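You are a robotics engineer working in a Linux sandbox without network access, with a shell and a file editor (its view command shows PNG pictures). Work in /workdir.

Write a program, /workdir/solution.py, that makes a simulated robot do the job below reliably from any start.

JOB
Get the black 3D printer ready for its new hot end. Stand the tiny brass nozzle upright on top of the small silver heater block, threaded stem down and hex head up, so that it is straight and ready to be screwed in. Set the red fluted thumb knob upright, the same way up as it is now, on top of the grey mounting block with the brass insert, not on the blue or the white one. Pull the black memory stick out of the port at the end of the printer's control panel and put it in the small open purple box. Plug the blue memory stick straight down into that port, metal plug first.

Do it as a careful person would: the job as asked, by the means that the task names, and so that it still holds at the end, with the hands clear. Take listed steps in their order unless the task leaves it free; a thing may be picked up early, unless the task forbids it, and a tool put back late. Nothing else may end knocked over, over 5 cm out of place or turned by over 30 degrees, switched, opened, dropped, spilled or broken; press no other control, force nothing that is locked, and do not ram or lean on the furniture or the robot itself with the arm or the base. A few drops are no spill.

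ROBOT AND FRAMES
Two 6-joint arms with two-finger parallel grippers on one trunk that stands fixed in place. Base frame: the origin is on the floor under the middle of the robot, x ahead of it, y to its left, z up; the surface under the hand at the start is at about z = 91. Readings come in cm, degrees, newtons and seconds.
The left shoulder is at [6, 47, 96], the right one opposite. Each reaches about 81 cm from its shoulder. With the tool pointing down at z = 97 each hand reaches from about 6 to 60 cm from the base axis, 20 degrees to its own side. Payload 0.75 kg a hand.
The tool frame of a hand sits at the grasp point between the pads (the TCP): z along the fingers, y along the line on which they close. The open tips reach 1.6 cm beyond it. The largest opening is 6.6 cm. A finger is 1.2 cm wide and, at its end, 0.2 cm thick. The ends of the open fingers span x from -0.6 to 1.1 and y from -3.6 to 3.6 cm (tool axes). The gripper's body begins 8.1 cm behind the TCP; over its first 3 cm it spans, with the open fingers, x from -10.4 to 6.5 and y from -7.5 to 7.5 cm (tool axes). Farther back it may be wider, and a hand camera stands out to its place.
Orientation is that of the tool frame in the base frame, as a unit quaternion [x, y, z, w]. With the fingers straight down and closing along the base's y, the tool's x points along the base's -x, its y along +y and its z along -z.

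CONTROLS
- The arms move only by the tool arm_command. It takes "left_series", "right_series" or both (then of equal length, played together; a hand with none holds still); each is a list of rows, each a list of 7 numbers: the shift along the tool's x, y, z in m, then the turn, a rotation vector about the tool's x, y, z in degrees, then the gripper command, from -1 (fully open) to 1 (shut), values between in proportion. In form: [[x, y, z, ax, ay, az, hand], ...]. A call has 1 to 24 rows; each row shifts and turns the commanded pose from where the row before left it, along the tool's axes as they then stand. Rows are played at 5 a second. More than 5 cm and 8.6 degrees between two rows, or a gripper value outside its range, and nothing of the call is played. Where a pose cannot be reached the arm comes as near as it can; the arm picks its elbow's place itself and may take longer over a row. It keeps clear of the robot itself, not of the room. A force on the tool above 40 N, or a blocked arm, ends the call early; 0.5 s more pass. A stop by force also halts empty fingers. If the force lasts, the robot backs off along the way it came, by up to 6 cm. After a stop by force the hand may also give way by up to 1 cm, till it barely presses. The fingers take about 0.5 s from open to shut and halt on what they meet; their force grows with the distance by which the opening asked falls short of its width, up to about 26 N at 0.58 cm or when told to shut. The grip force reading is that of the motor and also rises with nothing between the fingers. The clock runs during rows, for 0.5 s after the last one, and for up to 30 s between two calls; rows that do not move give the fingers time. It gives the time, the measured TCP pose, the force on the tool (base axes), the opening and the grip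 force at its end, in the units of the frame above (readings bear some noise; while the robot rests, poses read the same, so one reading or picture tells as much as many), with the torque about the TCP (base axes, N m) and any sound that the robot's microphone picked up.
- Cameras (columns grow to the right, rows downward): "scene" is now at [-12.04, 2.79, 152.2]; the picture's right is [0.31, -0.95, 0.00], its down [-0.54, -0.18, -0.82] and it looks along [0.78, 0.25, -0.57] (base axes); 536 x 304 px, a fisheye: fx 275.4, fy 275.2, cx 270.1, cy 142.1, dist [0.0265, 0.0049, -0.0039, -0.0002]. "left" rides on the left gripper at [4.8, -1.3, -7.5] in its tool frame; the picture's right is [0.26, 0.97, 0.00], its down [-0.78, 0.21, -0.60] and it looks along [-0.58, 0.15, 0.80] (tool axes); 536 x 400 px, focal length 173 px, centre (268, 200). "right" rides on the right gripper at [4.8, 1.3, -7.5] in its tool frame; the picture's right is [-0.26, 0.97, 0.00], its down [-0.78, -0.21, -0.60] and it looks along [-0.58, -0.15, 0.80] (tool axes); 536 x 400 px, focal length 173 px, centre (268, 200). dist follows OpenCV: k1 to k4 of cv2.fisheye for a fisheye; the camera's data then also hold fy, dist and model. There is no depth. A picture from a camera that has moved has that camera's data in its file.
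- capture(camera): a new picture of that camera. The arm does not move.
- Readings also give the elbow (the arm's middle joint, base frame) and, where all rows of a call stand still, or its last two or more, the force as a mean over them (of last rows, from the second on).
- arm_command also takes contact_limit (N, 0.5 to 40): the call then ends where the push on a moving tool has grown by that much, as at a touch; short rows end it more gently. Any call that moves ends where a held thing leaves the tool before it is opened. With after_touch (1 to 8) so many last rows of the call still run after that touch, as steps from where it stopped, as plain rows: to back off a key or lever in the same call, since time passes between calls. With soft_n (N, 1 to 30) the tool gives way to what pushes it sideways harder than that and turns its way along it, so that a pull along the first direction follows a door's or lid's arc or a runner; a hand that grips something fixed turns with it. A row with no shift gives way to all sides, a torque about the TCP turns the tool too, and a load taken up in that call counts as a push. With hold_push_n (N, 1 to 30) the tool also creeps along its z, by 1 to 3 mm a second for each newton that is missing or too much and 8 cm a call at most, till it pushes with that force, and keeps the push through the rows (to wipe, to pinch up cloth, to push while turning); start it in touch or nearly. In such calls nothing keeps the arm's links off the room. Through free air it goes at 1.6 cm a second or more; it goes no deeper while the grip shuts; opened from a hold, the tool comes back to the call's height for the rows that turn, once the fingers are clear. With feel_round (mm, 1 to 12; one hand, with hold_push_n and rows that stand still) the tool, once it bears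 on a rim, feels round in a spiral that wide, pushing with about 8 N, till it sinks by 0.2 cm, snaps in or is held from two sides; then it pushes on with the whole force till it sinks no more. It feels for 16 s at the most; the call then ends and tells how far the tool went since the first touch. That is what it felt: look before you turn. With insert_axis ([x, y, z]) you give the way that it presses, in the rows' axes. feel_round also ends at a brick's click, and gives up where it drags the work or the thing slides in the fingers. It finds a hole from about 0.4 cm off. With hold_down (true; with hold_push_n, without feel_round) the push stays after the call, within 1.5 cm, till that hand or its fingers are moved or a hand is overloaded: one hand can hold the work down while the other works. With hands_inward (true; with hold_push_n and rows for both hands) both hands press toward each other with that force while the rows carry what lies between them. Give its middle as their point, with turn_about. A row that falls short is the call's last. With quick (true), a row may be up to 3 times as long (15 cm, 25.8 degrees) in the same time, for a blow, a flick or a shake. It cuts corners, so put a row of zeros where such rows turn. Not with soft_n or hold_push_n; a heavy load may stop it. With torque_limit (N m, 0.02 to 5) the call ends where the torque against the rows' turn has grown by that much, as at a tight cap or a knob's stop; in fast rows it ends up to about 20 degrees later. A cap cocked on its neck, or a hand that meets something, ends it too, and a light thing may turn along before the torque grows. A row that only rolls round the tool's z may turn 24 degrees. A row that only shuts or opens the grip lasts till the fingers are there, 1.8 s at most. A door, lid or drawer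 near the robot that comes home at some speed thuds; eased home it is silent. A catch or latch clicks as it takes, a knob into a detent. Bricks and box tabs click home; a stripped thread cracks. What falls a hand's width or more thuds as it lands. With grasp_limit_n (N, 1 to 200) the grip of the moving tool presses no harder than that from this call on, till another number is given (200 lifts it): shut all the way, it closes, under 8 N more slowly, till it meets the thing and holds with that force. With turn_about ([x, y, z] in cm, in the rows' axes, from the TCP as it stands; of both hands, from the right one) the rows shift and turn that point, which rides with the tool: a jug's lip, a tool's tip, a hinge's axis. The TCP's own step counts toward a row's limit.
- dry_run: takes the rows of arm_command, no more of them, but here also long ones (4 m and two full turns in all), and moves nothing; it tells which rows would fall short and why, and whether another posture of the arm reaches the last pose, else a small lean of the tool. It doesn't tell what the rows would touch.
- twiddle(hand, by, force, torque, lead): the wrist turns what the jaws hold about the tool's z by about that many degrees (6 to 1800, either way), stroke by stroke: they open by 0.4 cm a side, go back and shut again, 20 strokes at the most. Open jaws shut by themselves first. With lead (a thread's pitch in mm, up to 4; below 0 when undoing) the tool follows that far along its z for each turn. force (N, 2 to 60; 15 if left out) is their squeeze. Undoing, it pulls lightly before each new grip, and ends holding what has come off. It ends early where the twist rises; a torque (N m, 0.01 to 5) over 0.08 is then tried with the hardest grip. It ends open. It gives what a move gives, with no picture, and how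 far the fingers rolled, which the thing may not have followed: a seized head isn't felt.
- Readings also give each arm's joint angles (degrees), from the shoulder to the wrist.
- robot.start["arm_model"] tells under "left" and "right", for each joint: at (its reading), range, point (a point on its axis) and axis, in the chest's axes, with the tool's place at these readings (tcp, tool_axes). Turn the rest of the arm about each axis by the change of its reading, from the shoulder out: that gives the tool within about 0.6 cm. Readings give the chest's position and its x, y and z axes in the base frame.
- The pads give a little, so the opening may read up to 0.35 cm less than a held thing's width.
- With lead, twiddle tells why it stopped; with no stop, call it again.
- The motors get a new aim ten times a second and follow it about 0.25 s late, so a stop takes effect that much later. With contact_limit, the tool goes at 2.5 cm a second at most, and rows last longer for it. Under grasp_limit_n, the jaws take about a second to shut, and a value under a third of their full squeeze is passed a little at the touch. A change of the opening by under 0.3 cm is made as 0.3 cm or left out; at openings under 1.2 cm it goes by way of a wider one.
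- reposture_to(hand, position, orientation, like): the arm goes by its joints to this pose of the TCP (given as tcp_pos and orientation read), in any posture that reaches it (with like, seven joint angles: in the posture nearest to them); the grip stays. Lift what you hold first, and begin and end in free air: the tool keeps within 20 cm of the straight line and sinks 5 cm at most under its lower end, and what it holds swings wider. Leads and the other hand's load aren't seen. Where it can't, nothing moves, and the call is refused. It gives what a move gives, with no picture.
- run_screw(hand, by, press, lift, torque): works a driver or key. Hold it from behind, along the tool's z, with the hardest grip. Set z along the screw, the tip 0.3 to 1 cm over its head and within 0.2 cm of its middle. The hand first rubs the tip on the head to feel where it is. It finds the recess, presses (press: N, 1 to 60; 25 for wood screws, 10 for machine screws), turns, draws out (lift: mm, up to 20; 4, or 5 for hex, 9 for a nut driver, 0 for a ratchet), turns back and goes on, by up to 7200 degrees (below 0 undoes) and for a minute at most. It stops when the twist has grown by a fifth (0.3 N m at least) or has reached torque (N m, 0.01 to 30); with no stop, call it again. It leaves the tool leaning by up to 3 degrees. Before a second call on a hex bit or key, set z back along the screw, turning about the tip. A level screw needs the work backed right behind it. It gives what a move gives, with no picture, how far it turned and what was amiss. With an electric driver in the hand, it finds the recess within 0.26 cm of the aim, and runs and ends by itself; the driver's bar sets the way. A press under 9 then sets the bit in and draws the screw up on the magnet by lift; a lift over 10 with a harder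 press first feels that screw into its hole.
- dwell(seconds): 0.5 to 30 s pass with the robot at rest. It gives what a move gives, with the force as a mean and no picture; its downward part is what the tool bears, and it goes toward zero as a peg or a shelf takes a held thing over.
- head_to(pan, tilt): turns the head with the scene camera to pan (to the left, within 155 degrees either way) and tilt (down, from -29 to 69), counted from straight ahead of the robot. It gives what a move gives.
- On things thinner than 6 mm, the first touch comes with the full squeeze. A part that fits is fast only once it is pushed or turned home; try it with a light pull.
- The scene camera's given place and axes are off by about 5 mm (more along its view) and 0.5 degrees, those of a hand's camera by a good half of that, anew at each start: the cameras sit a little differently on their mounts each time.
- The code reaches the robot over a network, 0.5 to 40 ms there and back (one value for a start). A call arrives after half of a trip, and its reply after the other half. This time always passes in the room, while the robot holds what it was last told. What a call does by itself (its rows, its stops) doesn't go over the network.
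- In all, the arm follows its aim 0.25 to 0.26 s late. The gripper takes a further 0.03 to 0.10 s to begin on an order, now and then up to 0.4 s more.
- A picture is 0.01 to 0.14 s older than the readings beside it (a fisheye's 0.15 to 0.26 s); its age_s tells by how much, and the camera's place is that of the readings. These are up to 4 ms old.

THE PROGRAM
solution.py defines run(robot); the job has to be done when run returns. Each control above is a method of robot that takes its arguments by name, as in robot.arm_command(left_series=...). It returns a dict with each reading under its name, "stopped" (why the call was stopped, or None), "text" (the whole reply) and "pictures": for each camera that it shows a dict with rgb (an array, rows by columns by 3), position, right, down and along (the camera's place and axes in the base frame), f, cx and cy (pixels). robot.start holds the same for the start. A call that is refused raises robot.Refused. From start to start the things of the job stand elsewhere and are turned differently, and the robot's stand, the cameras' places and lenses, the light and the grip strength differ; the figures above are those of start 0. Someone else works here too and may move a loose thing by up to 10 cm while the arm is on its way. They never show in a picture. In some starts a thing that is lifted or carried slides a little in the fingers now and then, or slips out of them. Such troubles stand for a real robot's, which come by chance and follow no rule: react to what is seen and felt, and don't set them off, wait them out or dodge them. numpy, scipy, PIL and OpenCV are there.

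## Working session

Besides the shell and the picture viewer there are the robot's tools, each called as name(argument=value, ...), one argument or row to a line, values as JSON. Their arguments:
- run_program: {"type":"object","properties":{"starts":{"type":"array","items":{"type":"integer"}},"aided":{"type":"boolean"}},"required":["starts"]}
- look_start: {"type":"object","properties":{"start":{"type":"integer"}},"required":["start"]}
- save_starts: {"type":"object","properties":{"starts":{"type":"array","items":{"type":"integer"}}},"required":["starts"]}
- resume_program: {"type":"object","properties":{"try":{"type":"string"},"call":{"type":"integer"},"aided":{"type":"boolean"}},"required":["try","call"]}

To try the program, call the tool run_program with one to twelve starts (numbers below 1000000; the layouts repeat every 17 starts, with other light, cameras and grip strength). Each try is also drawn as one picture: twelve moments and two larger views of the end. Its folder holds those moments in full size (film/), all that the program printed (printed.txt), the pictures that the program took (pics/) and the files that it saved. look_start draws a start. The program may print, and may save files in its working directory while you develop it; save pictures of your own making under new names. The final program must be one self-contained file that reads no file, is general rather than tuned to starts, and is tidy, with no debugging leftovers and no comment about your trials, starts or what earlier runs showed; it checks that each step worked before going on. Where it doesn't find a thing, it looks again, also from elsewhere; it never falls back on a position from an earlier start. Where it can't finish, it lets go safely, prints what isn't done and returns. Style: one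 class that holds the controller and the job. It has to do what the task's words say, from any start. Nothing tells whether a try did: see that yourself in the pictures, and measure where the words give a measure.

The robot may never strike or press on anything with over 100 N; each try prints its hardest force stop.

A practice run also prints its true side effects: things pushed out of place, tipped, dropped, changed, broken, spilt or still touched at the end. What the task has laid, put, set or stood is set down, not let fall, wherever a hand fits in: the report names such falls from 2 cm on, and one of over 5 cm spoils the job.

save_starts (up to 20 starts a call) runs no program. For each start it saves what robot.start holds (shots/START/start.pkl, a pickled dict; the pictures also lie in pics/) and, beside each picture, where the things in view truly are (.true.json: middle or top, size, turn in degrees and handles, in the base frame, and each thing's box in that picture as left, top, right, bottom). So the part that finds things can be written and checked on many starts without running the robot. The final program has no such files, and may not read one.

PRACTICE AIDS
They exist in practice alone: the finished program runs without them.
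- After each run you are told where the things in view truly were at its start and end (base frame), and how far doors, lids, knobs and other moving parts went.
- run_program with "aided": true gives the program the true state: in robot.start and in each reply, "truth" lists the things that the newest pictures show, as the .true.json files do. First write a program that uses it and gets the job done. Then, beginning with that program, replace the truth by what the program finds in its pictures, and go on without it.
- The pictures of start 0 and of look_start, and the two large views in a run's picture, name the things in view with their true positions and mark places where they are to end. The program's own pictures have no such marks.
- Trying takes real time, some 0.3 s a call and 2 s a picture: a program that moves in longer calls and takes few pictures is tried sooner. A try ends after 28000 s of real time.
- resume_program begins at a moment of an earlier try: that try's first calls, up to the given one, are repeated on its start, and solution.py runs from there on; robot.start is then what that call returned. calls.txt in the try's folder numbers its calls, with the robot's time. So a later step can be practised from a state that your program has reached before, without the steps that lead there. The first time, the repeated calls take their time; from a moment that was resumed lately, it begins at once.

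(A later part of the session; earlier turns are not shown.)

run_program(
  starts=[114,115,116,117,118,119,120,121,122,123,124,125],
)

```text
start 114: the program ran to its end; ended at 326 s after 207 calls; force stops 0; side effects: none; picture: runs/029_start114/film.png
truly, at the start (base frame, cm): heater block middle [59.6, 16.7, 91.5], turned 87.0 degrees; red fluted knob middle [32.5, 21.4, 92.0], turned -15.0 degrees; grey mounting block middle [53.4, 21.7, 92.0], turned -143.0 degrees; black memory stick middle [46.0, -9.6, 99.1], turned -180.0 degrees; purple project box middle [32.9, -10.2, 92.3], turned -106.0 degrees; blue memory stick middle [45.4, 22.1, 91.4], turned 70.0 degrees; printer one stick port top [46.0, -9.6, 96.5], turned 180.0 degrees; printer one back right levelling wheel middle [48.2, -50.7, 98.0], turned to 0.0 degrees (shut -180.0, open 180.0); printer two power button middle [18.3, -72.1, 102.8], slid to -0.0 (shut 0.0, open 0.2); printer one front right levelling wheel middle [48.2, -25.3, 98.0], turned to 0.0 degrees (shut -180.0, open 180.0); printer one print head middle [61.1, -36.9, 122.7], slid to 0.0 (shut -13.0, open 14.0); printer one bed middle [61.0, -38.0, 100.1], slid to 0.0 (shut -9.0, open 7.0); printer one gantry middle [67.9, -39.0, 123.1], slid to 16.0 (shut 0.0, open 36.0); blank memory stick middle [58.0, 42.0, 93.6], turned 90.0 degrees
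truly, at the end (base frame, cm): red fluted knob middle [53.5, 21.7, 94.0], turned 62.0 degrees; grey mounting block middle [53.4, 21.7, 92.0], turned -143.0 degrees; black memory stick middle [32.9, -10.5, 92.3], turned -111.0 degrees; purple project box middle [32.9, -10.2, 92.3], turned -106.0 degrees; blue memory stick middle [46.0, -9.6, 99.1], turned -179.0 degrees; printer one stick port top [46.0, -9.6, 96.5], turned 180.0 degrees; printer two power button middle [18.3, -72.1, 102.8], slid to -0.0 (shut 0.0, open 0.2); printer one back right levelling wheel middle [48.2, -50.7, 98.0], turned to 0.0 degrees (shut -180.0, open 180.0); printer one front right levelling wheel middle [48.2, -25.3, 98.0], turned to 0.0 degrees (shut -180.0, open 180.0); printer two mode dial middle [3.5, -72.7, 104.0], turned to -0.0 degrees (shut 0.0, open 240.0); printer two start button middle [-2.0, -72.6, 103.2], slid to -0.0 (shut 0.0, open 0.2); blank memory stick middle [58.0, 42.0, 93.6], turned 90.0 degrees; printer two stop button middle [-6.0, -71.8, 102.6], slid to -0.0 (shut 0.0, open 0.2); printer one bed middle [61.0, -38.0, 100.1], slid to 0.0 (shut -9.0, open 7.0); printer one print head middle [61.1, -36.9, 122.7], slid to 0.0 (shut -13.0, open 14.0)
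truly, parts that move: printer one back right levelling wheel turns from -180 (shut) to 180 (open) degrees: 0 at the start, 0 to 0 on the way, 0 at the end; printer two power button slides from 0 (shut) to 2 (open) mm: -0 at the start, -0 to -0 on the way, -0 at the end; printer one front right levelling wheel turns from -180 (shut) to 180 (open) degrees: 0 at the start, 0 to 0 on the way, 0 at the end; printer one print head slides from -130 (shut) to 140 (open) mm: 0 at the start, 0 to 0 on the way, 0 at the end; printer one bed slides from -90 (shut) to 70 (open) mm: 0 at the start, 0 to 0 on the way, 0 at the end; printer one gantry slides from 0 (shut) to 360 (open) mm: 160 at the start, 160 to 160 on the way, 160 at the end; printer two mode dial turns from 0 (shut) to 240 (open) degrees: -0 at the start, -0 to -0 on the way, -0 at the end; printer two start button slides from 0 (shut) to 2 (open) mm: -0 at the start, -0 to -0 on the way, -0 at the end
The printer is ready.

start 115: the program ran to its end; ended at 295 s after 178 calls; force stops 0; side effects: none; picture: runs/029_start115/film.png
truly, at the start (base frame, cm): brass nozzle middle [34.3, 7.3, 92.0], turned -30.0 degrees; heater block middle [42.1, 12.7, 91.5], turned -132.0 degrees; red fluted knob middle [52.7, 15.8, 92.0], turned 8.0 degrees; grey mounting block middle [59.9, 4.2, 92.0], turned 49.0 degrees; black memory stick middle [46.0, -9.6, 99.1], turned -180.0 degrees; purple project box middle [33.4, -10.1, 92.3], turned 65.0 degrees; blue memory stick middle [45.4, 22.1, 91.4], turned 70.0 degrees; printer one stick port top [46.0, -9.6, 96.5], turned 180.0 degrees; printer one front right levelling wheel middle [48.2, -25.3, 98.0], turned to 0.0 degrees (shut -180.0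, open 180.0); blank memory stick middle [58.0, 42.0, 93.6], turned 90.0 degrees; printer one mode dial middle [63.0, -7.2, 95.5], turned to -0.0 degrees (shut 0.0, open 240.0); printer one print head middle [61.1, -36.9, 122.7], slid to 0.0 (shut -13.0, open 14.0)
truly, at the end (base frame, cm): heater block middle [42.1, 12.7, 91.5], turned -132.0 degrees; red fluted knob middle [60.0, 4.1, 94.0], turned -25.0 degrees; grey mounting block middle [59.9, 4.2, 92.0], turned 49.0 degrees; black memory stick middle [33.3, -10.3, 92.3], turned -110.0 degrees; purple project box middle [33.4, -10.1, 92.3], turned 65.0 degrees; blue memory stick middle [46.1, -9.6, 99.1], turned -180.0 degrees; printer one stick port top [46.0, -9.6, 96.5], turned 180.0 degrees; printer two power button middle [18.3, -72.1, 102.8], slid to -0.0 (shut 0.0, open 0.2); printer one back right levelling wheel middle [48.2, -50.7, 98.0], turned to 0.0 degrees (shut -180.0, open 180.0); printer one front right levelling wheel middle [48.2, -25.3, 98.0], turned to 0.0 degrees (shut -180.0, open 180.0); printer two mode dial middle [3.5, -72.7, 104.0], turned to -0.0 degrees (shut 0.0, open 240.0); printer two start button middle [-2.0, -72.6, 103.2], slid to -0.0 (shut 0.0, open 0.2); blank memory stick middle [58.0, 42.0, 93.6], turned 90.0 degrees; printer two stop button middle [-6.0, -71.8, 102.6], slid to -0.0 (shut 0.0, open 0.2); printer one bed middle [61.0, -38.0, 100.1], slid to 0.0 (shut -9.0, open 7.0); printer one print head middle [61.1, -36.9, 122.7], slid to 0.0 (shut -13.0, open 14.0)
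truly, parts that move: printer one front right levelling wheel turns from -180 (shut) to 180 (open) degrees: 0 at the start, 0 to 0 on the way, 0 at the end; printer one mode dial turns from 0 (shut) to 240 (open) degrees: -0 at the start, -0 to -0 on the way, -0 at the end; printer one print head slides from -130 (shut) to 140 (open) mm: 0 at the start, 0 to 0 on the way, 0 at the end; printer two power button slides from 0 (shut) to 2 (open) mm: -0 at the start, -0 to -0 on the way, -0 at the end; printer one back right levelling wheel turns from -180 (shut) to 180 (open) degrees: 0 at the start, 0 to 0 on the way, 0 at the end; printer one bed slides from -90 (shut) to 70 (open) mm: 0 at the start, 0 to 0 on the way, 0 at the end; printer two mode dial turns from 0 (shut) to 240 (open) degrees: -0 at the start, -0 to -0 on the way, -0 at the end; printer two start button slides from 0 (shut) to 2 (open) mm: -0 at the start, -0 to -0 on the way, -0 at the end
The printer is ready.

start 116: the program ran to its end; ended at 342 s after 212 calls; force stops 6, the hardest at 40 N; side effects: none; picture: runs/029_start116/film.png
truly, at the start (base frame, cm): brass nozzle middle [35.2, -6.1, 92.0], turned 133.0 degrees; heater block middle [60.7, -19.8, 91.5], turned -120.0 degrees; red fluted knob middle [36.4, -13.9, 92.0], turned 28.0 degrees; grey mounting block middle [59.4, -14.0, 92.0], turned -120.0 degrees; black memory stick middle [46.0, -29.6, 99.1], turned -180.0 degrees; purple project box middle [41.1, -23.8, 92.3], turned 134.0 degrees; blue memory stick middle [45.4, 2.1, 91.4], turned 70.0 degrees; printer one stick port top [46.0, -29.6, 96.5], turned 180.0 degrees; printer one front right levelling wheel middle [48.2, -45.3, 98.0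], turned to 0.0 degrees (shut -180.0, open 180.0); printer one stop button middle [53.5, -26.3, 94.1], slid to -0.0 (shut 0.0, open 0.2); printer one start button middle [57.5, -27.1, 94.7], slid to -0.0 (shut 0.0, open 0.2); printer one mode dial middle [63.0, -27.2, 95.5], turned to -0.0 degrees (shut 0.0, open 240.0); orange gearbox gear middle [58.0, 55.0, 91.6], turned 90.0 degrees; printer one print head middle [61.1, -56.9, 122.7], slid to 0.0 (shut -13.0, open 14.0); blue gearbox gear middle [58.0, 63.0, 91.6], turned 90.0 degrees; printer one bed middle [61.0, -58.0, 100.1], slid to 0.0 (shut -9.0, open 7.0)
truly, at the end (base frame, cm): heater block middle [60.7, -19.7, 91.5], turned -120.0 degrees; red fluted knob middle [59.2, -13.2, 94.0], turned 35.0 degrees; grey mounting block middle [59.2, -13.3, 92.0], turned -121.0 degrees; black memory stick middle [41.4, -24.2, 92.3], turned -54.0 degrees; purple project box middle [41.2, -23.9, 92.3], turned 134.0 degrees; blue memory stick middle [46.0, -29.5, 99.1], turned -180.0 degrees; printer one stick port top [46.0, -29.6, 96.5], turned 180.0 degrees; printer one front right levelling wheel middle [48.2, -45.3, 98.0], turned to 0.0 degrees (shut -180.0, open 180.0); printer one stop button middle [53.5, -26.3, 94.1], slid to -0.0 (shut 0.0, open 0.2); orange gearbox gear middle [58.0, 55.0, 91.6], turned 90.0 degrees; printer one bed middle [61.0, -58.0, 100.1], slid to 0.0 (shut -9.0, open 7.0); printer one print head middle [61.1, -56.9, 122.7], slid to 0.0 (shut -13.0, open 14.0)
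truly, parts that move: printer one front right levelling wheel turns from -180 (shut) to 180 (open) degrees: 0 at the start, 0 to 0 on the way, 0 at the end; printer one stop button slides from 0 (shut) to 2 (open) mm: -0 at the start, -0 to -0 on the way, -0 at the end; printer one start button slides from 0 (shut) to 2 (open) mm: -0 at the start, -0 to -0 on the way, -0 at the end; printer one mode dial turns from 0 (shut) to 240 (open) degrees: -0 at the start, -0 to -0 on the way, -0 at the end; printer one print head slides from -130 (shut) to 140 (open) mm: 0 at the start, 0 to 0 on the way, 0 at the end; printer one bed slides from -90 (shut) to 70 (open) mm: 0 at the start, 0 to 0 on the way, 0 at the end; printer one power button slides from 0 (shut) to 2 (open) mm: -0 at the start, -0 to -0 on the way, -0 at the end; printer one front left levelling wheel turns from -180 (shut) to 180 (open) degrees: 0 at the start, 0 to 0 on the way, 0 at the end
Trouble: the way is out of reach.
The printer is ready.

start 117: the program ran to its end; ended at 297 s after 181 calls; force stops 0; side effects: none; picture: runs/029_start117/film.png
truly, at the start (base frame, cm): heater block middle [62.7, -18.3, 91.5], turned -3.0 degrees; red fluted knob middle [46.2, -3.4, 92.0], turned 172.0 degrees; grey mounting block middle [55.6, -9.6, 92.0], turned 71.0 degrees; black memory stick middle [46.0, -29.6, 99.1], turned -180.0 degrees; purple project box middle [42.5, -24.5, 92.3], turned -121.0 degrees; blue memory stick middle [45.4, 2.1, 91.4], turned 70.0 degrees; printer one stick port top [46.0, -29.6, 96.5], turned 180.0 degrees; printer one stop button middle [53.5, -26.3, 94.1], slid to -0.0 (shut 0.0, open 0.2); printer one front right levelling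 wheel middle [48.2, -45.3, 98.0], turned to 0.0 degrees (shut -180.0, open 180.0); orange gearbox gear middle [58.0, 55.0, 91.6], turned 90.0 degrees; blue gearbox gear middle [58.0, 63.0, 91.6], turned 90.0 degrees; printer one mode dial middle [63.0, -27.2, 95.5], turned to -0.0 degrees (shut 0.0, open 240.0); blank memory stick middle [58.0, 22.0, 93.6], turned 90.0 degrees
truly, at the end (base frame, cm): heater block middle [62.7, -18.3, 91.5], turned -3.0 degrees; red fluted knob middle [55.5, -9.5, 94.0], turned -173.0 degrees; grey mounting block middle [55.6, -9.6, 92.0], turned 71.0 degrees; black memory stick middle [42.6, -24.4, 92.3], turned -108.0 degrees; purple project box middle [42.5, -24.5, 92.3], turned -121.0 degrees; blue memory stick middle [46.0, -29.6, 99.1], turned -179.0 degrees; printer one stick port top [46.0, -29.6, 96.5], turned 180.0 degrees; printer one front right levelling wheel middle [48.2, -45.3, 98.0], turned to 0.0 degrees (shut -180.0, open 180.0); printer one stop button middle [53.5, -26.3, 94.1], slid to -0.0 (shut 0.0, open 0.2); printer one back right levelling wheel middle [48.2, -70.7, 98.0], turned to 0.0 degrees (shut -180.0, open 180.0); printer one start button middle [57.5, -27.1, 94.7], slid to -0.0 (shut 0.0, open 0.2); orange gearbox gear middle [58.0, 55.0, 91.6], turned 90.0 degrees; printer one bed middle [61.0, -58.0, 100.1], slid to 0.0 (shut -9.0, open 7.0); printer one print head middle [61.1, -56.9, 122.7], slid to 0.0 (shut -13.0, open 14.0)
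truly, parts that move: printer one stop button slides from 0 (shut) to 2 (open) mm: -0 at the start, -0 to -0 on the way, -0 at the end; printer one front right levelling wheel turns from -180 (shut) to 180 (open) degrees: 0 at the start, 0 to 0 on the way, 0 at the end; printer one mode dial turns from 0 (shut) to 240 (open) degrees: -0 at the start, -0 to -0 on the way, -0 at the end; printer one bed slides from -90 (shut) to 70 (open) mm: 0 at the start, 0 to 0 on the way, 0 at the end; printer one print head slides from -130 (shut) to 140 (open) mm: 0 at the start, 0 to 0 on the way, 0 at the end; printer one front left levelling wheel turns from -180 (shut) to 180 (open) degrees: 0 at the start, 0 to 0 on the way, 0 at the end; printer one start button slides from 0 (shut) to 2 (open) mm: -0 at the start, -0 to -0 on the way, -0 at the end; printer one power button slides from 0 (shut) to 2 (open) mm: -0 at the start, -0 to -0 on the way, -0 at the end
Trouble: the fingers missed the blue stick.
The printer is ready.

start 118: the program ran to its end; ended at 312 s after 191 calls; force stops 0; side effects: none; picture: runs/029_start118/film.png
truly, at the start (base frame, cm): brass nozzle middle [37.7, 3.6, 92.0], turned -6.0 degrees; heater block middle [47.6, 2.1, 91.5], turned -81.0 degrees; red fluted knob middle [36.6, 20.5, 92.0], turned -38.0 degrees; grey mounting block middle [64.4, 18.0, 92.0], turned -167.0 degrees; black memory stick middle [46.0, -9.6, 99.1], turned -180.0 degrees; purple project box middle [34.2, -11.5, 92.3], turned 43.0 degrees; blue memory stick middle [45.4, 22.1, 91.4], turned 70.0 degrees; printer one stick port top [46.0, -9.6, 96.5], turned 180.0 degrees; printer one back right levelling wheel middle [48.2,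 -50.7, 98.0], turned to 0.0 degrees (shut -180.0, open 180.0); printer one front right levelling wheel middle [48.2, -25.3, 98.0], turned to 0.0 degrees (shut -180.0, open 180.0); printer one print head middle [61.1, -36.9, 122.7], slid to 0.0 (shut -13.0, open 14.0); printer one bed middle [61.0, -38.0, 100.1], slid to 0.0 (shut -9.0, open 7.0); printer one gantry middle [67.9, -39.0, 123.1], slid to 16.0 (shut 0.0, open 36.0); blank memory stick middle [58.0, 42.0, 93.6], turned 90.0 degrees
truly, at the end (base frame, cm): red fluted knob middle [64.4, 18.1, 94.0], turned 23.0 degrees; grey mounting block middle [64.4, 18.0, 92.0], turned -167.0 degrees; black memory stick middle [34.5, -11.2, 92.3], turned 33.0 degrees; purple project box middle [34.2, -11.5, 92.3], turned 43.0 degrees; blue memory stick middle [46.0, -9.6, 99.1], turned -180.0 degrees; printer one stick port top [46.0, -9.6, 96.5], turned 180.0 degrees; printer two power button middle [18.3, -72.1, 102.8], slid to -0.0 (shut 0.0, open 0.2); printer one back right levelling wheel middle [48.2, -50.7, 98.0], turned to 0.0 degrees (shut -180.0, open 180.0); printer one front right levelling wheel middle [48.2, -25.3, 98.0], turned to 0.0 degrees (shut -180.0, open 180.0); printer two mode dial middle [3.5, -72.7, 104.0], turned to -0.0 degrees (shut 0.0, open 240.0); printer two start button middle [-2.0, -72.6, 103.2], slid to -0.0 (shut 0.0, open 0.2); blank memory stick middle [58.0, 42.0, 93.6], turned 90.0 degrees; printer one bed middle [61.0, -38.0, 100.1], slid to 0.0 (shut -9.0, open 7.0); printer one print head middle [61.1, -36.9, 122.7], slid to 0.0 (shut -13.0, open 14.0)
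truly, parts that move: printer one back right levelling wheel turns from -180 (shut) to 180 (open) degrees: 0 at the start, 0 to 0 on the way, 0 at the end; printer one front right levelling wheel turns from -180 (shut) to 180 (open) degrees: 0 at the start, 0 to 0 on the way, 0 at the end; printer one print head slides from -130 (shut) to 140 (open) mm: 0 at the start, 0 to 0 on the way, 0 at the end; printer one bed slides from -90 (shut) to 70 (open) mm: 0 at the start, 0 to 0 on the way, 0 at the end; printer one gantry slides from 0 (shut) to 360 (open) mm: 160 at the start, 160 to 160 on the way, 160 at the end; printer two power button slides from 0 (shut) to 2 (open) mm: -0 at the start, -0 to -0 on the way, -0 at the end; printer two mode dial turns from 0 (shut) to 240 (open) degrees: -0 at the start, -0 to -0 on the way, -0 at the end; printer two start button slides from 0 (shut) to 2 (open) mm: -0 at the start, -0 to -0 on the way, -0 at the end
The printer is ready.

start 119: the program ran to its end; ended at 356 s after 216 calls; force stops 1, the hardest at 40 N; side effects: none; picture: runs/029_start119/film.png
truly, at the start (base frame, cm): brass nozzle middle [47.7, -7.4, 92.0], turned -176.0 degrees; heater block middle [46.8, 13.8, 91.5], turned 157.0 degrees; red fluted knob middle [42.8, 5.7, 92.0], turned -165.0 degrees; grey mounting block middle [54.8, 23.9, 92.0], turned -87.0 degrees; black memory stick middle [46.0, -9.6, 99.1], turned -180.0 degrees; purple project box middle [32.8, 1.3, 92.3], turned -17.0 degrees; blue memory stick middle [45.4, 22.1, 91.4], turned 70.0 degrees; printer one stick port top [46.0, -9.6, 96.5], turned 180.0 degrees; printer one front right levelling wheel middle [48.2, -25.3, 98.0], turned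 to 0.0 degrees (shut -180.0, open 180.0); printer one mode dial middle [63.0, -7.2, 95.5], turned to -0.0 degrees (shut 0.0, open 240.0); printer one print head middle [61.1, -36.9, 122.7], slid to 0.0 (shut -13.0, open 14.0); blank memory stick middle [58.0, 42.0, 93.6], turned 90.0 degrees
truly, at the end (base frame, cm): heater block middle [46.7, 13.4, 91.5], turned 153.0 degrees; red fluted knob middle [54.8, 23.7, 94.0], turned 158.0 degrees; grey mounting block middle [54.8, 23.9, 92.0], turned -88.0 degrees; black memory stick middle [32.6, 1.9, 92.3], turned -12.0 degrees; purple project box middle [32.8, 1.3, 92.3], turned -17.0 degrees; blue memory stick middle [46.0, -9.6, 99.1], turned -180.0 degrees; printer one stick port top [46.0, -9.6, 96.5], turned 180.0 degrees; printer two power button middle [18.3, -72.1, 102.8], slid to -0.0 (shut 0.0, open 0.2); printer one back right levelling wheel middle [48.2, -50.7, 98.0], turned to 0.0 degrees (shut -180.0, open 180.0); printer one front right levelling wheel middle [48.2, -25.3, 98.0], turned to 0.0 degrees (shut -180.0, open 180.0); printer two mode dial middle [3.5, -72.7, 104.0], turned to -0.0 degrees (shut 0.0, open 240.0); printer two start button middle [-2.0, -72.6, 103.2], slid to -0.0 (shut 0.0, open 0.2); blank memory stick middle [58.0, 42.0, 93.6], turned 90.0 degrees; printer one bed middle [61.0, -38.0, 100.1], slid to 0.0 (shut -9.0, open 7.0); printer one print head middle [61.1, -36.9, 122.7], slid to 0.0 (shut -13.0, open 14.0)
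truly, parts that move: printer one front right levelling wheel turns from -180 (shut) to 180 (open) degrees: 0 at the start, 0 to 0 on the way, 0 at the end; printer one mode dial turns from 0 (shut) to 240 (open) degrees: -0 at the start, -0 to -0 on the way, -0 at the end; printer one print head slides from -130 (shut) to 140 (open) mm: 0 at the start, 0 to 0 on the way, 0 at the end; printer two power button slides from 0 (shut) to 2 (open) mm: -0 at the start, -0 to -0 on the way, -0 at the end; printer one back right levelling wheel turns from -180 (shut) to 180 (open) degrees: 0 at the start, 0 to 0 on the way, 0 at the end; printer two mode dial turns from 0 (shut) to 240 (open) degrees: -0 at the start, -0 to -0 on the way, -0 at the end; printer two start button slides from 0 (shut) to 2 (open) mm: -0 at the start, -0 to -0 on the way, -0 at the end; printer two stop button slides from 0 (shut) to 2 (open) mm: -0 at the start, -0 to -0 on the way, -0 at the end
The printer is ready.

start 120: the program ran to its end; ended at 312 s after 198 calls; force stops 0; side effects: none; picture: runs/029_start120/film.png
truly, at the start (base frame, cm): heater block middle [59.7, 16.2, 91.5], turned -158.0 degrees; red fluted knob middle [33.7, 6.0, 92.0], turned -127.0 degrees; grey mounting block middle [56.8, 25.9, 92.0], turned 41.0 degrees; black memory stick middle [46.0, -9.6, 99.1], turned -180.0 degrees; purple project box middle [34.4, -3.8, 92.3], turned 136.0 degrees; blue memory stick middle [45.4, 22.1, 91.4], turned 70.0 degrees; printer one stick port top [46.0, -9.6, 96.5], turned 180.0 degrees; printer one front right levelling wheel middle [48.2, -25.3, 98.0], turned to 0.0 degrees (shut -180.0, open 180.0); printer one stop button middle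 [53.5, -6.3, 94.1], slid to -0.0 (shut 0.0, open 0.2); printer one mode dial middle [63.0, -7.2, 95.5], turned to -0.0 degrees (shut 0.0, open 240.0); blank memory stick middle [58.0, 42.0, 93.6], turned 90.0 degrees; printer one print head middle [61.1, -36.9, 122.7], slid to 0.0 (shut -13.0, open 14.0)
truly, at the end (base frame, cm): brass nozzle middle [59.8, 16.2, 93.1], turned -97.0 degrees; heater block middle [59.7, 16.2, 91.5], turned -158.0 degrees; red fluted knob middle [56.9, 25.9, 94.0], turned -39.0 degrees; grey mounting block middle [56.8, 25.9, 92.0], turned 40.0 degrees; black memory stick middle [34.7, -4.1, 92.3], turned -32.0 degrees; purple project box middle [34.4, -3.8, 92.3], turned 136.0 degrees; blue memory stick middle [46.0, -9.6, 99.1], turned -179.0 degrees; printer one stick port top [46.0, -9.6, 96.5], turned 180.0 degrees; printer two power button middle [18.3, -72.1, 102.8], slid to -0.0 (shut 0.0, open 0.2); printer one back right levelling wheel middle [48.2, -50.7, 98.0], turned to 0.0 degrees (shut -180.0, open 180.0); printer two mode dial middle [3.5, -72.7, 104.0], turned to -0.0 degrees (shut 0.0, open 240.0); printer one front right levelling wheel middle [48.2, -25.3, 98.0], turned to 0.0 degrees (shut -180.0, open 180.0); printer two start button middle [-2.0, -72.6, 103.2], slid to -0.0 (shut 0.0, open 0.2); printer two stop button middle [-6.0, -71.8, 102.6], slid to -0.0 (shut 0.0, open 0.2); blank memory stick middle [58.0, 42.0, 93.6], turned 90.0 degrees; printer one bed middle [61.0, -38.0, 100.1], slid to 0.0 (shut -9.0, open 7.0)
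truly, parts that move: printer one front right levelling wheel turns from -180 (shut) to 180 (open) degrees: 0 at the start, 0 to 0 on the way, 0 at the end; printer one stop button slides from 0 (shut) to 2 (open) mm: -0 at the start, -0 to -0 on the way, -0 at the end; printer one mode dial turns from 0 (shut) to 240 (open) degrees: -0 at the start, -0 to -0 on the way, -0 at the end; printer one print head slides from -130 (shut) to 140 (open) mm: 0 at the start, 0 to 0 on the way, 0 at the end; printer two power button slides from 0 (shut) to 2 (open) mm: -0 at the start, -0 to -0 on the way, -0 at the end; printer two mode dial turns from 0 (shut) to 240 (open) degrees: -0 at the start, -0 to -0 on the way, -0 at the end; printer two start button slides from 0 (shut) to 2 (open) mm: -0 at the start, -0 to -0 on the way, -0 at the end; printer two stop button slides from 0 (shut) to 2 (open) mm: -0 at the start, -0 to -0 on the way, -0 at the end
The printer is ready.

start 121: the program ran to its end; ended at 269 s after 163 calls; force stops 0; side effects: none; picture: runs/029_start121/film.png
truly, at the start (base frame, cm): heater block middle [45.1, -2.3, 91.5], turned 63.0 degrees; red fluted knob middle [39.7, 14.6, 92.0], turned -83.0 degrees; grey mounting block middle [56.9, 15.6, 92.0], turned -151.0 degrees; black memory stick middle [46.0, -9.6, 99.1], turned -180.0 degrees; purple project box middle [33.8, 0.6, 92.3], turned -158.0 degrees; blue memory stick middle [45.4, 22.1, 91.4], turned 70.0 degrees; printer one stick port top [46.0, -9.6, 96.5], turned 180.0 degrees; printer one front right levelling wheel middle [48.2, -25.3, 98.0], turned to 0.0 degrees (shut -180.0, open 180.0); printer one mode dial middle [63.0, -7.2, 95.5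], turned to -0.0 degrees (shut 0.0, open 240.0); printer one print head middle [61.1, -36.9, 122.7], slid to 0.0 (shut -13.0, open 14.0)
truly, at the end (base frame, cm): brass nozzle middle [44.9, -2.4, 93.1], turned -117.0 degrees; heater block middle [45.1, -2.3, 91.5], turned 63.0 degrees; red fluted knob middle [57.0, 15.7, 94.0], turned -16.0 degrees; grey mounting block middle [56.9, 15.6, 92.0], turned -151.0 degrees; black memory stick middle [34.3, 0.8, 92.3], turned 22.0 degrees; purple project box middle [33.8, 0.7, 92.3], turned -158.0 degrees; blue memory stick middle [46.0, -9.6, 99.1], turned -180.0 degrees; printer one stick port top [46.0, -9.6, 96.5], turned 180.0 degrees; printer two power button middle [18.3, -72.1, 102.8], slid to -0.0 (shut 0.0, open 0.2); printer one back right levelling wheel middle [48.2, -50.7, 98.0], turned to 0.0 degrees (shut -180.0, open 180.0); printer one front right levelling wheel middle [48.2, -25.3, 98.0], turned to 0.0 degrees (shut -180.0, open 180.0); printer two mode dial middle [3.5, -72.7, 104.0], turned to -0.0 degrees (shut 0.0, open 240.0); printer two start button middle [-2.0, -72.6, 103.2], slid to -0.0 (shut 0.0, open 0.2); blank memory stick middle [58.0, 42.0, 93.6], turned 90.0 degrees; printer two stop button middle [-6.0, -71.8, 102.6], slid to -0.0 (shut 0.0, open 0.2); printer one bed middle [61.0, -38.0, 100.1], slid to 0.0 (shut -9.0, open 7.0)
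truly, parts that move: printer one front right levelling wheel turns from -180 (shut) to 180 (open) degrees: 0 at the start, 0 to 0 on the way, 0 at the end; printer one mode dial turns from 0 (shut) to 240 (open) degrees: -0 at the start, -0 to -0 on the way, -0 at the end; printer one print head slides from -130 (shut) to 140 (open) mm: 0 at the start, 0 to 0 on the way, 0 at the end; printer one bed slides from -90 (shut) to 70 (open) mm: 0 at the start, 0 to 0 on the way, 0 at the end; printer two power button slides from 0 (shut) to 2 (open) mm: -0 at the start, -0 to -0 on the way, -0 at the end; printer one back right levelling wheel turns from -180 (shut) to 180 (open) degrees: 0 at the start, 0 to 0 on the way, 0 at the end; printer two mode dial turns from 0 (shut) to 240 (open) degrees: -0 at the start, -0 to -0 on the way, -0 at the end; printer two start button slides from 0 (shut) to 2 (open) mm: -0 at the start, -0 to -0 on the way, -0 at the end
The printer is ready.

start 122: the program ran to its end; ended at 350 s after 217 calls; force stops 0; side effects: none; picture: runs/029_start122/film.png
truly, at the start (base frame, cm): brass nozzle middle [35.6, 5.9, 92.0], turned 160.0 degrees; heater block middle [43.9, -0.3, 91.5], turned -98.0 degrees; red fluted knob middle [45.6, 6.7, 92.0], turned -146.0 degrees; grey mounting block middle [58.8, 3.3, 92.0], turned -104.0 degrees; black memory stick middle [46.0, -9.6, 99.1], turned -180.0 degrees; purple project box middle [37.5, -8.0, 92.3], turned -163.0 degrees; blue memory stick middle [45.4, 22.1, 91.4], turned 70.0 degrees; printer one stick port top [46.0, -9.6, 96.5], turned 180.0 degrees; printer one front right levelling wheel middle [48.2, -25.3, 98.0], turned to 0.0 degrees (shut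 -180.0, open 180.0); printer one mode dial middle [63.0, -7.2, 95.5], turned to -0.0 degrees (shut 0.0, open 240.0); printer one print head middle [61.1, -36.9, 122.7], slid to 0.0 (shut -13.0, open 14.0)
truly, at the end (base frame, cm): red fluted knob middle [58.9, 3.4, 94.0], turned -143.0 degrees; grey mounting block middle [58.8, 3.3, 92.0], turned -104.0 degrees; black memory stick middle [37.4, -7.9, 92.3], turned 22.0 degrees; purple project box middle [37.5, -8.0, 92.3], turned -163.0 degrees; blue memory stick middle [46.1, -9.6, 99.1], turned -179.0 degrees; printer one stick port top [46.0, -9.6, 96.5], turned 180.0 degrees; printer two power button middle [18.3, -72.1, 102.8], slid to -0.0 (shut 0.0, open 0.2); printer one back right levelling wheel middle [48.2, -50.7, 98.0], turned to 0.0 degrees (shut -180.0, open 180.0); printer one front right levelling wheel middle [48.2, -25.3, 98.0], turned to 0.0 degrees (shut -180.0, open 180.0); printer two mode dial middle [3.5, -72.7, 104.0], turned to -0.0 degrees (shut 0.0, open 240.0); printer two start button middle [-2.0, -72.6, 103.2], slid to -0.0 (shut 0.0, open 0.2); blank memory stick middle [58.0, 42.0, 93.6], turned 90.0 degrees; printer one bed middle [61.0, -38.0, 100.1], slid to 0.0 (shut -9.0, open 7.0); printer one print head middle [61.1, -36.9, 122.7], slid to 0.0 (shut -13.0, open 14.0)
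truly, parts that move: printer one front right levelling wheel turns from -180 (shut) to 180 (open) degrees: 0 at the start, 0 to 0 on the way, 0 at the end; printer one mode dial turns from 0 (shut) to 240 (open) degrees: -0 at the start, -0 to -0 on the way, -0 at the end; printer one print head slides from -130 (shut) to 140 (open) mm: 0 at the start, 0 to 0 on the way, 0 at the end; printer two mode dial turns from 0 (shut) to 240 (open) degrees: -0 at the start, -0 to -0 on the way, -0 at the end; printer two start button slides from 0 (shut) to 2 (open) mm: -0 at the start, -0 to -0 on the way, -0 at the end; printer two stop button slides from 0 (shut) to 2 (open) mm: -0 at the start, -0 to -0 on the way, -0 at the end; printer one bed slides from -90 (shut) to 70 (open) mm: 0 at the start, 0 to 0 on the way, 0 at the end; printer two power button slides from 0 (shut) to 2 (open) mm: -0 at the start, -0 to -0 on the way, -0 at the end
The printer is ready.

start 123: the program ran to its end; ended at 287 s after 180 calls; force stops 0; side effects: none; picture: runs/029_start123/film.png
truly, at the start (base frame, cm): heater block middle [41.8, 9.5, 91.5], turned 21.0 degrees; red fluted knob middle [38.3, 25.0, 92.0], turned 64.0 degrees; grey mounting block middle [56.8, 18.3, 92.0], turned 166.0 degrees; black memory stick middle [46.0, -9.6, 99.1], turned -180.0 degrees; purple project box middle [34.5, 3.3, 92.3], turned 118.0 degrees; blue memory stick middle [45.4, 22.1, 91.4], turned 70.0 degrees; printer one stick port top [46.0, -9.6, 96.5], turned 180.0 degrees; printer one back right levelling wheel middle [48.2, -50.7, 98.0], turned to 0.0 degrees (shut -180.0, open 180.0); printer two power button middle [18.3, -72.1, 102.8], slid to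 -0.0 (shut 0.0, open 0.2); printer one print head middle [61.1, -36.9, 122.7], slid to 0.0 (shut -13.0, open 14.0); printer one front right levelling wheel middle [48.2, -25.3, 98.0], turned to 0.0 degrees (shut -180.0, open 180.0); printer one bed middle [61.0, -38.0, 100.1], slid to 0.0 (shut -9.0, open 7.0); printer one gantry middle [67.9, -39.0, 123.1], slid to 16.0 (shut 0.0, open 36.0); blank memory stick middle [58.0, 42.0, 93.6], turned 90.0 degrees
truly, at the end (base frame, cm): brass nozzle middle [41.6, 9.3, 93.1], turned 63.0 degrees; heater block middle [41.8, 9.5, 91.5], turned 21.0 degrees; red fluted knob middle [57.1, 18.3, 94.0], turned 91.0 degrees; grey mounting block middle [56.8, 18.3, 92.0], turned 166.0 degrees; black memory stick middle [34.7, 3.4, 92.3], turned 108.0 degrees; purple project box middle [34.5, 3.3, 92.3], turned 118.0 degrees; blue memory stick middle [46.0, -9.6, 99.1], turned -180.0 degrees; printer one stick port top [46.0, -9.6, 96.5], turned 180.0 degrees; printer two power button middle [18.3, -72.1, 102.8], slid to -0.0 (shut 0.0, open 0.2); printer one back right levelling wheel middle [48.2, -50.7, 98.0], turned to 0.0 degrees (shut -180.0, open 180.0); printer one front right levelling wheel middle [48.2, -25.3, 98.0], turned to 0.0 degrees (shut -180.0, open 180.0); printer two mode dial middle [3.5, -72.7, 104.0], turned to -0.0 degrees (shut 0.0, open 240.0); printer two start button middle [-2.0, -72.6, 103.2], slid to -0.0 (shut 0.0, open 0.2); blank memory stick middle [58.0, 42.0, 93.6], turned 90.0 degrees; printer two stop button middle [-6.0, -71.8, 102.6], slid to -0.0 (shut 0.0, open 0.2); printer one bed middle [61.0, -38.0, 100.1], slid to 0.0 (shut -9.0, open 7.0)
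truly, parts that move: printer one back right levelling wheel turns from -180 (shut) to 180 (open) degrees: 0 at the start, 0 to 0 on the way, 0 at the end; printer two power button slides from 0 (shut) to 2 (open) mm: -0 at the start, -0 to -0 on the way, -0 at the end; printer one print head slides from -130 (shut) to 140 (open) mm: 0 at the start, 0 to 0 on the way, 0 at the end; printer one front right levelling wheel turns from -180 (shut) to 180 (open) degrees: 0 at the start, 0 to 0 on the way, 0 at the end; printer one bed slides from -90 (shut) to 70 (open) mm: 0 at the start, 0 to 0 on the way, 0 at the end; printer one gantry slides from 0 (shut) to 360 (open) mm: 160 at the start, 160 to 160 on the way, 160 at the end; printer two mode dial turns from 0 (shut) to 240 (open) degrees: -0 at the start, -0 to -0 on the way, -0 at the end; printer two start button slides from 0 (shut) to 2 (open) mm: -0 at the start, -0 to -0 on the way, -0 at the end
The printer is ready.

start 124: the program ran to its end; ended at 309 s after 190 calls; force stops 0; side effects: none; picture: runs/029_start124/film.png
truly, at the start (base frame, cm): brass nozzle middle [36.0, -14.8, 92.0], turned -170.0 degrees; heater block middle [65.9, -27.0, 91.5], turned -36.0 degrees; red fluted knob middle [40.5, -5.3, 92.0], turned 122.0 degrees; grey mounting block middle [64.0, -11.1, 92.0], turned -99.0 degrees; black memory stick middle [51.0, -34.6, 99.1], turned -180.0 degrees; purple project box middle [39.4, -34.7, 92.3], turned 54.0 degrees; blue memory stick middle [50.4, -2.9, 91.4], turned 70.0 degrees; printer one stick port top [51.0, -34.6, 96.5], turned 180.0 degrees; printer one front right levelling wheel middle [53.2, -50.3, 98.0], turned to 0.0 degrees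 (shut -180.0, open 180.0); orange gearbox gear middle [63.0, 50.0, 91.6], turned 90.0 degrees; blue gearbox gear middle [63.0, 58.0, 91.6], turned 90.0 degrees; printer one mode dial middle [68.0, -32.2, 95.5], turned to -0.0 degrees (shut 0.0, open 240.0)
truly, at the end (base frame, cm): heater block middle [65.9, -27.0, 91.5], turned -36.0 degrees; red fluted knob middle [64.0, -11.0, 94.0], turned 101.0 degrees; grey mounting block middle [64.0, -11.1, 92.0], turned -99.0 degrees; black memory stick middle [39.1, -35.1, 92.3], turned -128.0 degrees; purple project box middle [39.3, -35.2, 92.3], turned 57.0 degrees; blue memory stick middle [51.0, -34.6, 99.1], turned -180.0 degrees; printer one stick port top [51.0, -34.6, 96.5], turned 180.0 degrees; printer one front right levelling wheel middle [53.2, -50.3, 98.0], turned to 0.0 degrees (shut -180.0, open 180.0); printer one stop button middle [58.5, -31.3, 94.1], slid to -0.0 (shut 0.0, open 0.2)
truly, parts that move: printer one front right levelling wheel turns from -180 (shut) to 180 (open) degrees: 0 at the start, 0 to 0 on the way, 0 at the end; printer one mode dial turns from 0 (shut) to 240 (open) degrees: -0 at the start, -0 to -0 on the way, -0 at the end; printer one bed slides from -90 (shut) to 70 (open) mm: 0 at the start, 0 to 0 on the way, 0 at the end; printer one front left levelling wheel turns from -180 (shut) to 180 (open) degrees: 0 at the start, 0 to 0 on the way, 0 at the end; printer one print head slides from -130 (shut) to 140 (open) mm: 0 at the start, 0 to 0 on the way, 0 at the end; printer one stop button slides from 0 (shut) to 2 (open) mm: -0 at the start, -0 to -0 on the way, -0 at the end; printer one start button slides from 0 (shut) to 2 (open) mm: -0 at the start, -0 to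 -0 on the way, -0 at the end; printer one power button slides from 0 (shut) to 2 (open) mm: -0 at the start, -0 to -0 on the way, -0 at the end
The printer is ready.

start 125: the program ran to its end; ended at 273 s after 167 calls; force stops 0; side effects: none; picture: runs/029_start125/film.png
truly, at the start (base frame, cm): heater block middle [50.4, -2.3, 91.5], turned 85.0 degrees; red fluted knob middle [33.5, 16.0, 92.0], turned 48.0 degrees; grey mounting block middle [63.3, 23.1, 92.0], turned 65.0 degrees; black memory stick middle [46.0, -9.6, 99.1], turned -180.0 degrees; purple project box middle [33.4, -10.8, 92.3], turned -161.0 degrees; blue memory stick middle [45.4, 22.1, 91.4], turned 70.0 degrees; printer one stick port top [46.0, -9.6, 96.5], turned 180.0 degrees; printer one back right levelling wheel middle [48.2, -50.7, 98.0], turned to 0.0 degrees (shut -180.0, open 180.0); printer one print head middle [61.1, -36.9, 122.7], slid to 0.0 (shut -13.0, open 14.0); printer one front right levelling wheel middle [48.2, -25.3, 98.0], turned to 0.0 degrees (shut -180.0, open 180.0); printer one bed middle [61.0, -38.0, 100.1], slid to 0.0 (shut -9.0, open 7.0); printer one gantry middle [67.9, -39.0, 123.1], slid to 16.0 (shut 0.0, open 36.0)
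truly, at the end (base frame, cm): brass nozzle middle [50.3, -2.2, 93.1], turned 75.0 degrees; heater block middle [50.4, -2.3, 91.5], turned 84.0 degrees; red fluted knob middle [63.4, 23.1, 94.0], turned 66.0 degrees; grey mounting block middle [63.3, 23.1, 92.0], turned 65.0 degrees; black memory stick middle [33.6, -10.7, 92.3], turned 9.0 degrees; purple project box middle [33.5, -10.8, 92.3], turned -161.0 degrees; blue memory stick middle [46.1, -9.6, 99.1], turned 180.0 degrees; printer one stick port top [46.0, -9.6, 96.5], turned 180.0 degrees; printer two power button middle [18.3, -72.1, 102.8], slid to -0.0 (shut 0.0, open 0.2); printer one back right levelling wheel middle [48.2, -50.7, 98.0], turned to 0.0 degrees (shut -180.0, open 180.0); printer one front right levelling wheel middle [48.2, -25.3, 98.0], turned to 0.0 degrees (shut -180.0, open 180.0); printer two mode dial middle [3.5, -72.7, 104.0], turned to -0.0 degrees (shut 0.0, open 240.0); printer two start button middle [-2.0, -72.6, 103.2], slid to -0.0 (shut 0.0, open 0.2); blank memory stick middle [58.0, 42.0, 93.6], turned 90.0 degrees; printer two stop button middle [-6.0, -71.8, 102.6], slid to -0.0 (shut 0.0, open 0.2); printer one bed middle [61.0, -38.0, 100.1], slid to 0.0 (shut -9.0, open 7.0)
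truly, parts that move: printer one back right levelling wheel turns from -180 (shut) to 180 (open) degrees: 0 at the start, 0 to 0 on the way, 0 at the end; printer one print head slides from -130 (shut) to 140 (open) mm: 0 at the start, 0 to 0 on the way, 0 at the end; printer one front right levelling wheel turns from -180 (shut) to 180 (open) degrees: 0 at the start, 0 to 0 on the way, 0 at the end; printer one bed slides from -90 (shut) to 70 (open) mm: 0 at the start, 0 to 0 on the way, 0 at the end; printer one gantry slides from 0 (shut) to 360 (open) mm: 160 at the start, 160 to 160 on the way, 160 at the end; printer two power button slides from 0 (shut) to 2 (open) mm: -0 at the start, -0 to -0 on the way, -0 at the end; printer two mode dial turns from 0 (shut) to 240 (open) degrees: -0 at the start, -0 to -0 on the way, -0 at the end; printer two start button slides from 0 (shut) to 2 (open) mm: -0 at the start, -0 to -0 on the way, -0 at the end
The printer is ready.
```

```bash
cd /workdir && md5sum solution.py && cat dev/mont.py && for s in 114 115 116 117 118 119 122 124; do echo "== $s"; ls runs/029_start$s/pics/*.png | tail -n 14 | xargs -n1 basename | tr '\n' ' '; echo; done
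```

```text
03a0652b252eb637fdc72a26c59a89b0  solution.py
import sys,cv2,numpy as np,glob,os
def mont(files,out,cols=2,scale=1.5,crop=None):
    ims=[]
    for f in files:
        a=cv2.imread(f) if isinstance(f,str) else f
        if crop: a=a[crop[1]:crop[3],crop[0]:crop[2]]
        a=cv2.resize(a,None,fx=scale,fy=scale,interpolation=cv2.INTER_CUBIC)
        if isinstance(f,str): cv2.putText(a,os.path.basename(f)[:-4],(3,14),0,0.5,(0,255,255),1)
        ims.append(a)
    H=max(a.shape[0] for a in ims);W=max(a.shape[1] for a in ims)
    ims=[cv2.copyMakeBorder(a,0,H-a.shape[0]+2,0,W-a.shape[1]+2,cv2.BORDER_CONSTANT) for a in ims]
    while len(ims)%cols: ims.append(ims[0]*0)
    cv2.imwrite(out,np.vstack([np.hstack(ims[i:i+cols]) for i in range(0,len(ims),cols)]))
if __name__=='__main__':
    # dir cols scale crop|- ids...
    d,cols,scale,crop=sys.argv[1:5]
    fs=[]
    for i in sys.argv[5:]:
        fs+=sorted(glob.glob(f'{d}/pics/{i}*.png'))
    mont(fs,'/workdir/v/m.png',int(cols),float(scale),None if crop=='-' else [int(x) for x in crop.split(',')])
== 114
130_left.png 131_right.png 143_right.png 145_right.png 156_right.png 167_right.png 180_right.png 192_right.png 217_right.png 229_left.png 232_left.png 234_left.png 236_right.png 239_left.png 
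== 115
128_left.png 136_left.png 143_left.png 144_right.png 146_left.png 147_right.png 161_right.png 163_right.png 185_right.png 198_left.png 200_left.png 202_left.png 206_right.png 209_left.png 
== 116
176_left.png 182_left.png 191_left.png 192_right.png 194_left.png 195_right.png 206_right.png 208_right.png 226_right.png 236_right.png 238_right.png 240_right.png 243_right.png 245_right.png 
== 117
144_right.png 151_left.png 156_left.png 157_right.png 160_left.png 161_right.png 172_right.png 174_right.png 193_right.png 202_right.png 205_right.png 207_right.png 209_right.png 211_right.png 
== 118
128_left.png 129_right.png 131_left.png 132_right.png 144_right.png 146_right.png 158_right.png 174_right.png 199_right.png 213_left.png 215_left.png 217_left.png 219_right.png 223_left.png 
== 119
178_left.png 185_left.png 192_left.png 193_right.png 195_left.png 196_right.png 210_right.png 213_right.png 231_right.png 242_left.png 244_left.png 246_left.png 248_left.png 250_left.png 
== 122
142_left.png 143_right.png 157_right.png 159_right.png 174_right.png 185_right.png 195_right.png 206_right.png 229_right.png 240_left.png 242_left.png 244_left.png 248_right.png 251_left.png 
== 124
151_left.png 157_left.png 163_left.png 164_right.png 166_left.png 167_right.png 180_right.png 182_right.png 204_right.png 213_right.png 215_right.png 217_right.png 219_right.png 222_right.png 
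```

```bash
cd /workdir && grep -n "def run\b\|def run(\|def revisit\|def work\|def do_job\|def final\|def check" solution.py; tail -n 90 solution.py; tail -n 30 runs/029_start114/calls.txt
```

```text
1703:    def revisit(self, thing):
1930:    def run(self):
1949:def run(robot):
            self.look(arm.hand)
            pose = invert(self.seat()) @ self.tool(arm) @ arm.load.pose
            if pose[2, 2] < np.cos(10 * DEG):
                break
            if pose[2, 3] < limit * DEPTH:
                self.straighten(arm)
                self.leave_in_port(arm)
                return True
        return False

    def straighten(self, arm):
        """Ease the push, and bring the tail of the held stick over the middle of the port."""
        self.sink(arm, -0.1)
        offset = apply(self.tool(arm) @ arm.load.pose, TAIL) - apply(self.seat(), TAIL)
        self.trim(arm, shift(*-offset[:2]) @ self.tool(arm))

    def plugged(self, stick):
        """Whether a stick is seen to sit in the port, straight and right down."""
        if self.in_port != stick.name:
            return False
        pose = self.sight_plugged(stick)
        if pose is None:
            self.in_port = None
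            self.lose(stick, self.seat()[:3, 3])
            return False
        self.askew = invert(self.seat()) @ pose
        return self.askew[2, 3] < 0.3 * DEPTH and self.askew[2, 2] > np.cos(5.5 * DEG)

    def plug(self, stick):
        """Plug a stick in. The arm that reaches it on the bench hands it to the one that reaches the port."""
        taker, grip = self.port_grip()
        giver = self.other(taker)
        if self.in_port == stick.name:
            self.unplug(taker, stick, grip)
        elif self.in_port:
            raise LookupError("the port is not free")
        if not taker.load:
            meetings = self.meetings(taker, grip)
            self.park(taker)
            if not giver.load:
                self.fetch(stick, sharing(grips_of(stick.name), giver, taker, grip), lambda: meetings, [giver])
            self.hand_over(giver, taker, grip, meetings)
        self.park(giver)
        self.port_refilled = True
        self.insert(taker)

    def attempt(self, action, *arguments):
        """Run an action. Returns its result, or None after saying what went wrong."""
        try:
            return action(*arguments)
        except (RuntimeError, ValueError, self.robot.Refused) as trouble:
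            print(f"Trouble: {trouble}.")
            return None

    def achieve(self, thing, holds, work):
        """Work on a thing until its step is seen to hold. Returns whether it does."""
        try:
            for count in range(6):
                if not self.holder(thing) and self.attempt(holds, thing):
                    return True
                self.attempt(work, thing)
                if count % 2:
                    self.attempt(self.unload)
            return not self.holder(thing) and self.attempt(holds, thing)
        except LookupError as trouble:
            print(f"Trouble: {trouble}.")
            self.attempt(self.unload)
            return False

    def run(self):
        steps = (("nozzle", self.stands, self.stand, "stand the nozzle on the heater block"),
                 ("knob", self.stands, self.stand, "set the knob on the grey block"),
                 ("black stick", self.stowed, self.stow, "put the black stick in the box"),
                 ("blue stick", self.plugged, self.plug, "plug the blue stick in"))
        undone = [text for *_, text in steps]
        surveyed = self.attempt(self.survey) or self.attempt(self.survey)
        for checking in (False, True) if surveyed else ():
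            for name in STANDS if checking else ():
                self.attempt(self.revisit, self.things[name])
            undone = [text for name, holds, work, text in steps if not self.achieve(self.things[name], holds, work)]
        self.attempt(self.unload)
        for arm in self.arms.values():
            if arm.load:
                self.attempt(self.abandon, arm)
            self.attempt(self.park, arm)
        print("Not done: " + "; ".join(undone) + "." if undone else "The printer is ready.")


def run(robot):
    Job(robot).run()
178 275.7 s arm_command
179 276.6 s arm_command
180 277.6 s arm_command
181 278.5 s arm_command
182 279.4 s arm_command
183 280.3 s arm_command
184 281.2 s arm_command
185 282.1 s arm_command
186 282.1 s capture
187 283.4 s arm_command
188 284.3 s arm_command
189 285.3 s arm_command
190 286.2 s arm_command
191 287.1 s arm_command
192 288.8 s arm_command
193 291.1 s arm_command
194 297.1 s arm_command
195 300.2 s arm_command
196 305.0 s arm_command
197 305.0 s capture
198 308.0 s arm_command
199 308.0 s capture
200 309.5 s arm_command
201 309.5 s capture
202 313.7 s arm_command
203 313.7 s capture
204 317.9 s arm_command
205 320.9 s arm_command
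206 320.9 s capture
207 325.9 s arm_command
```

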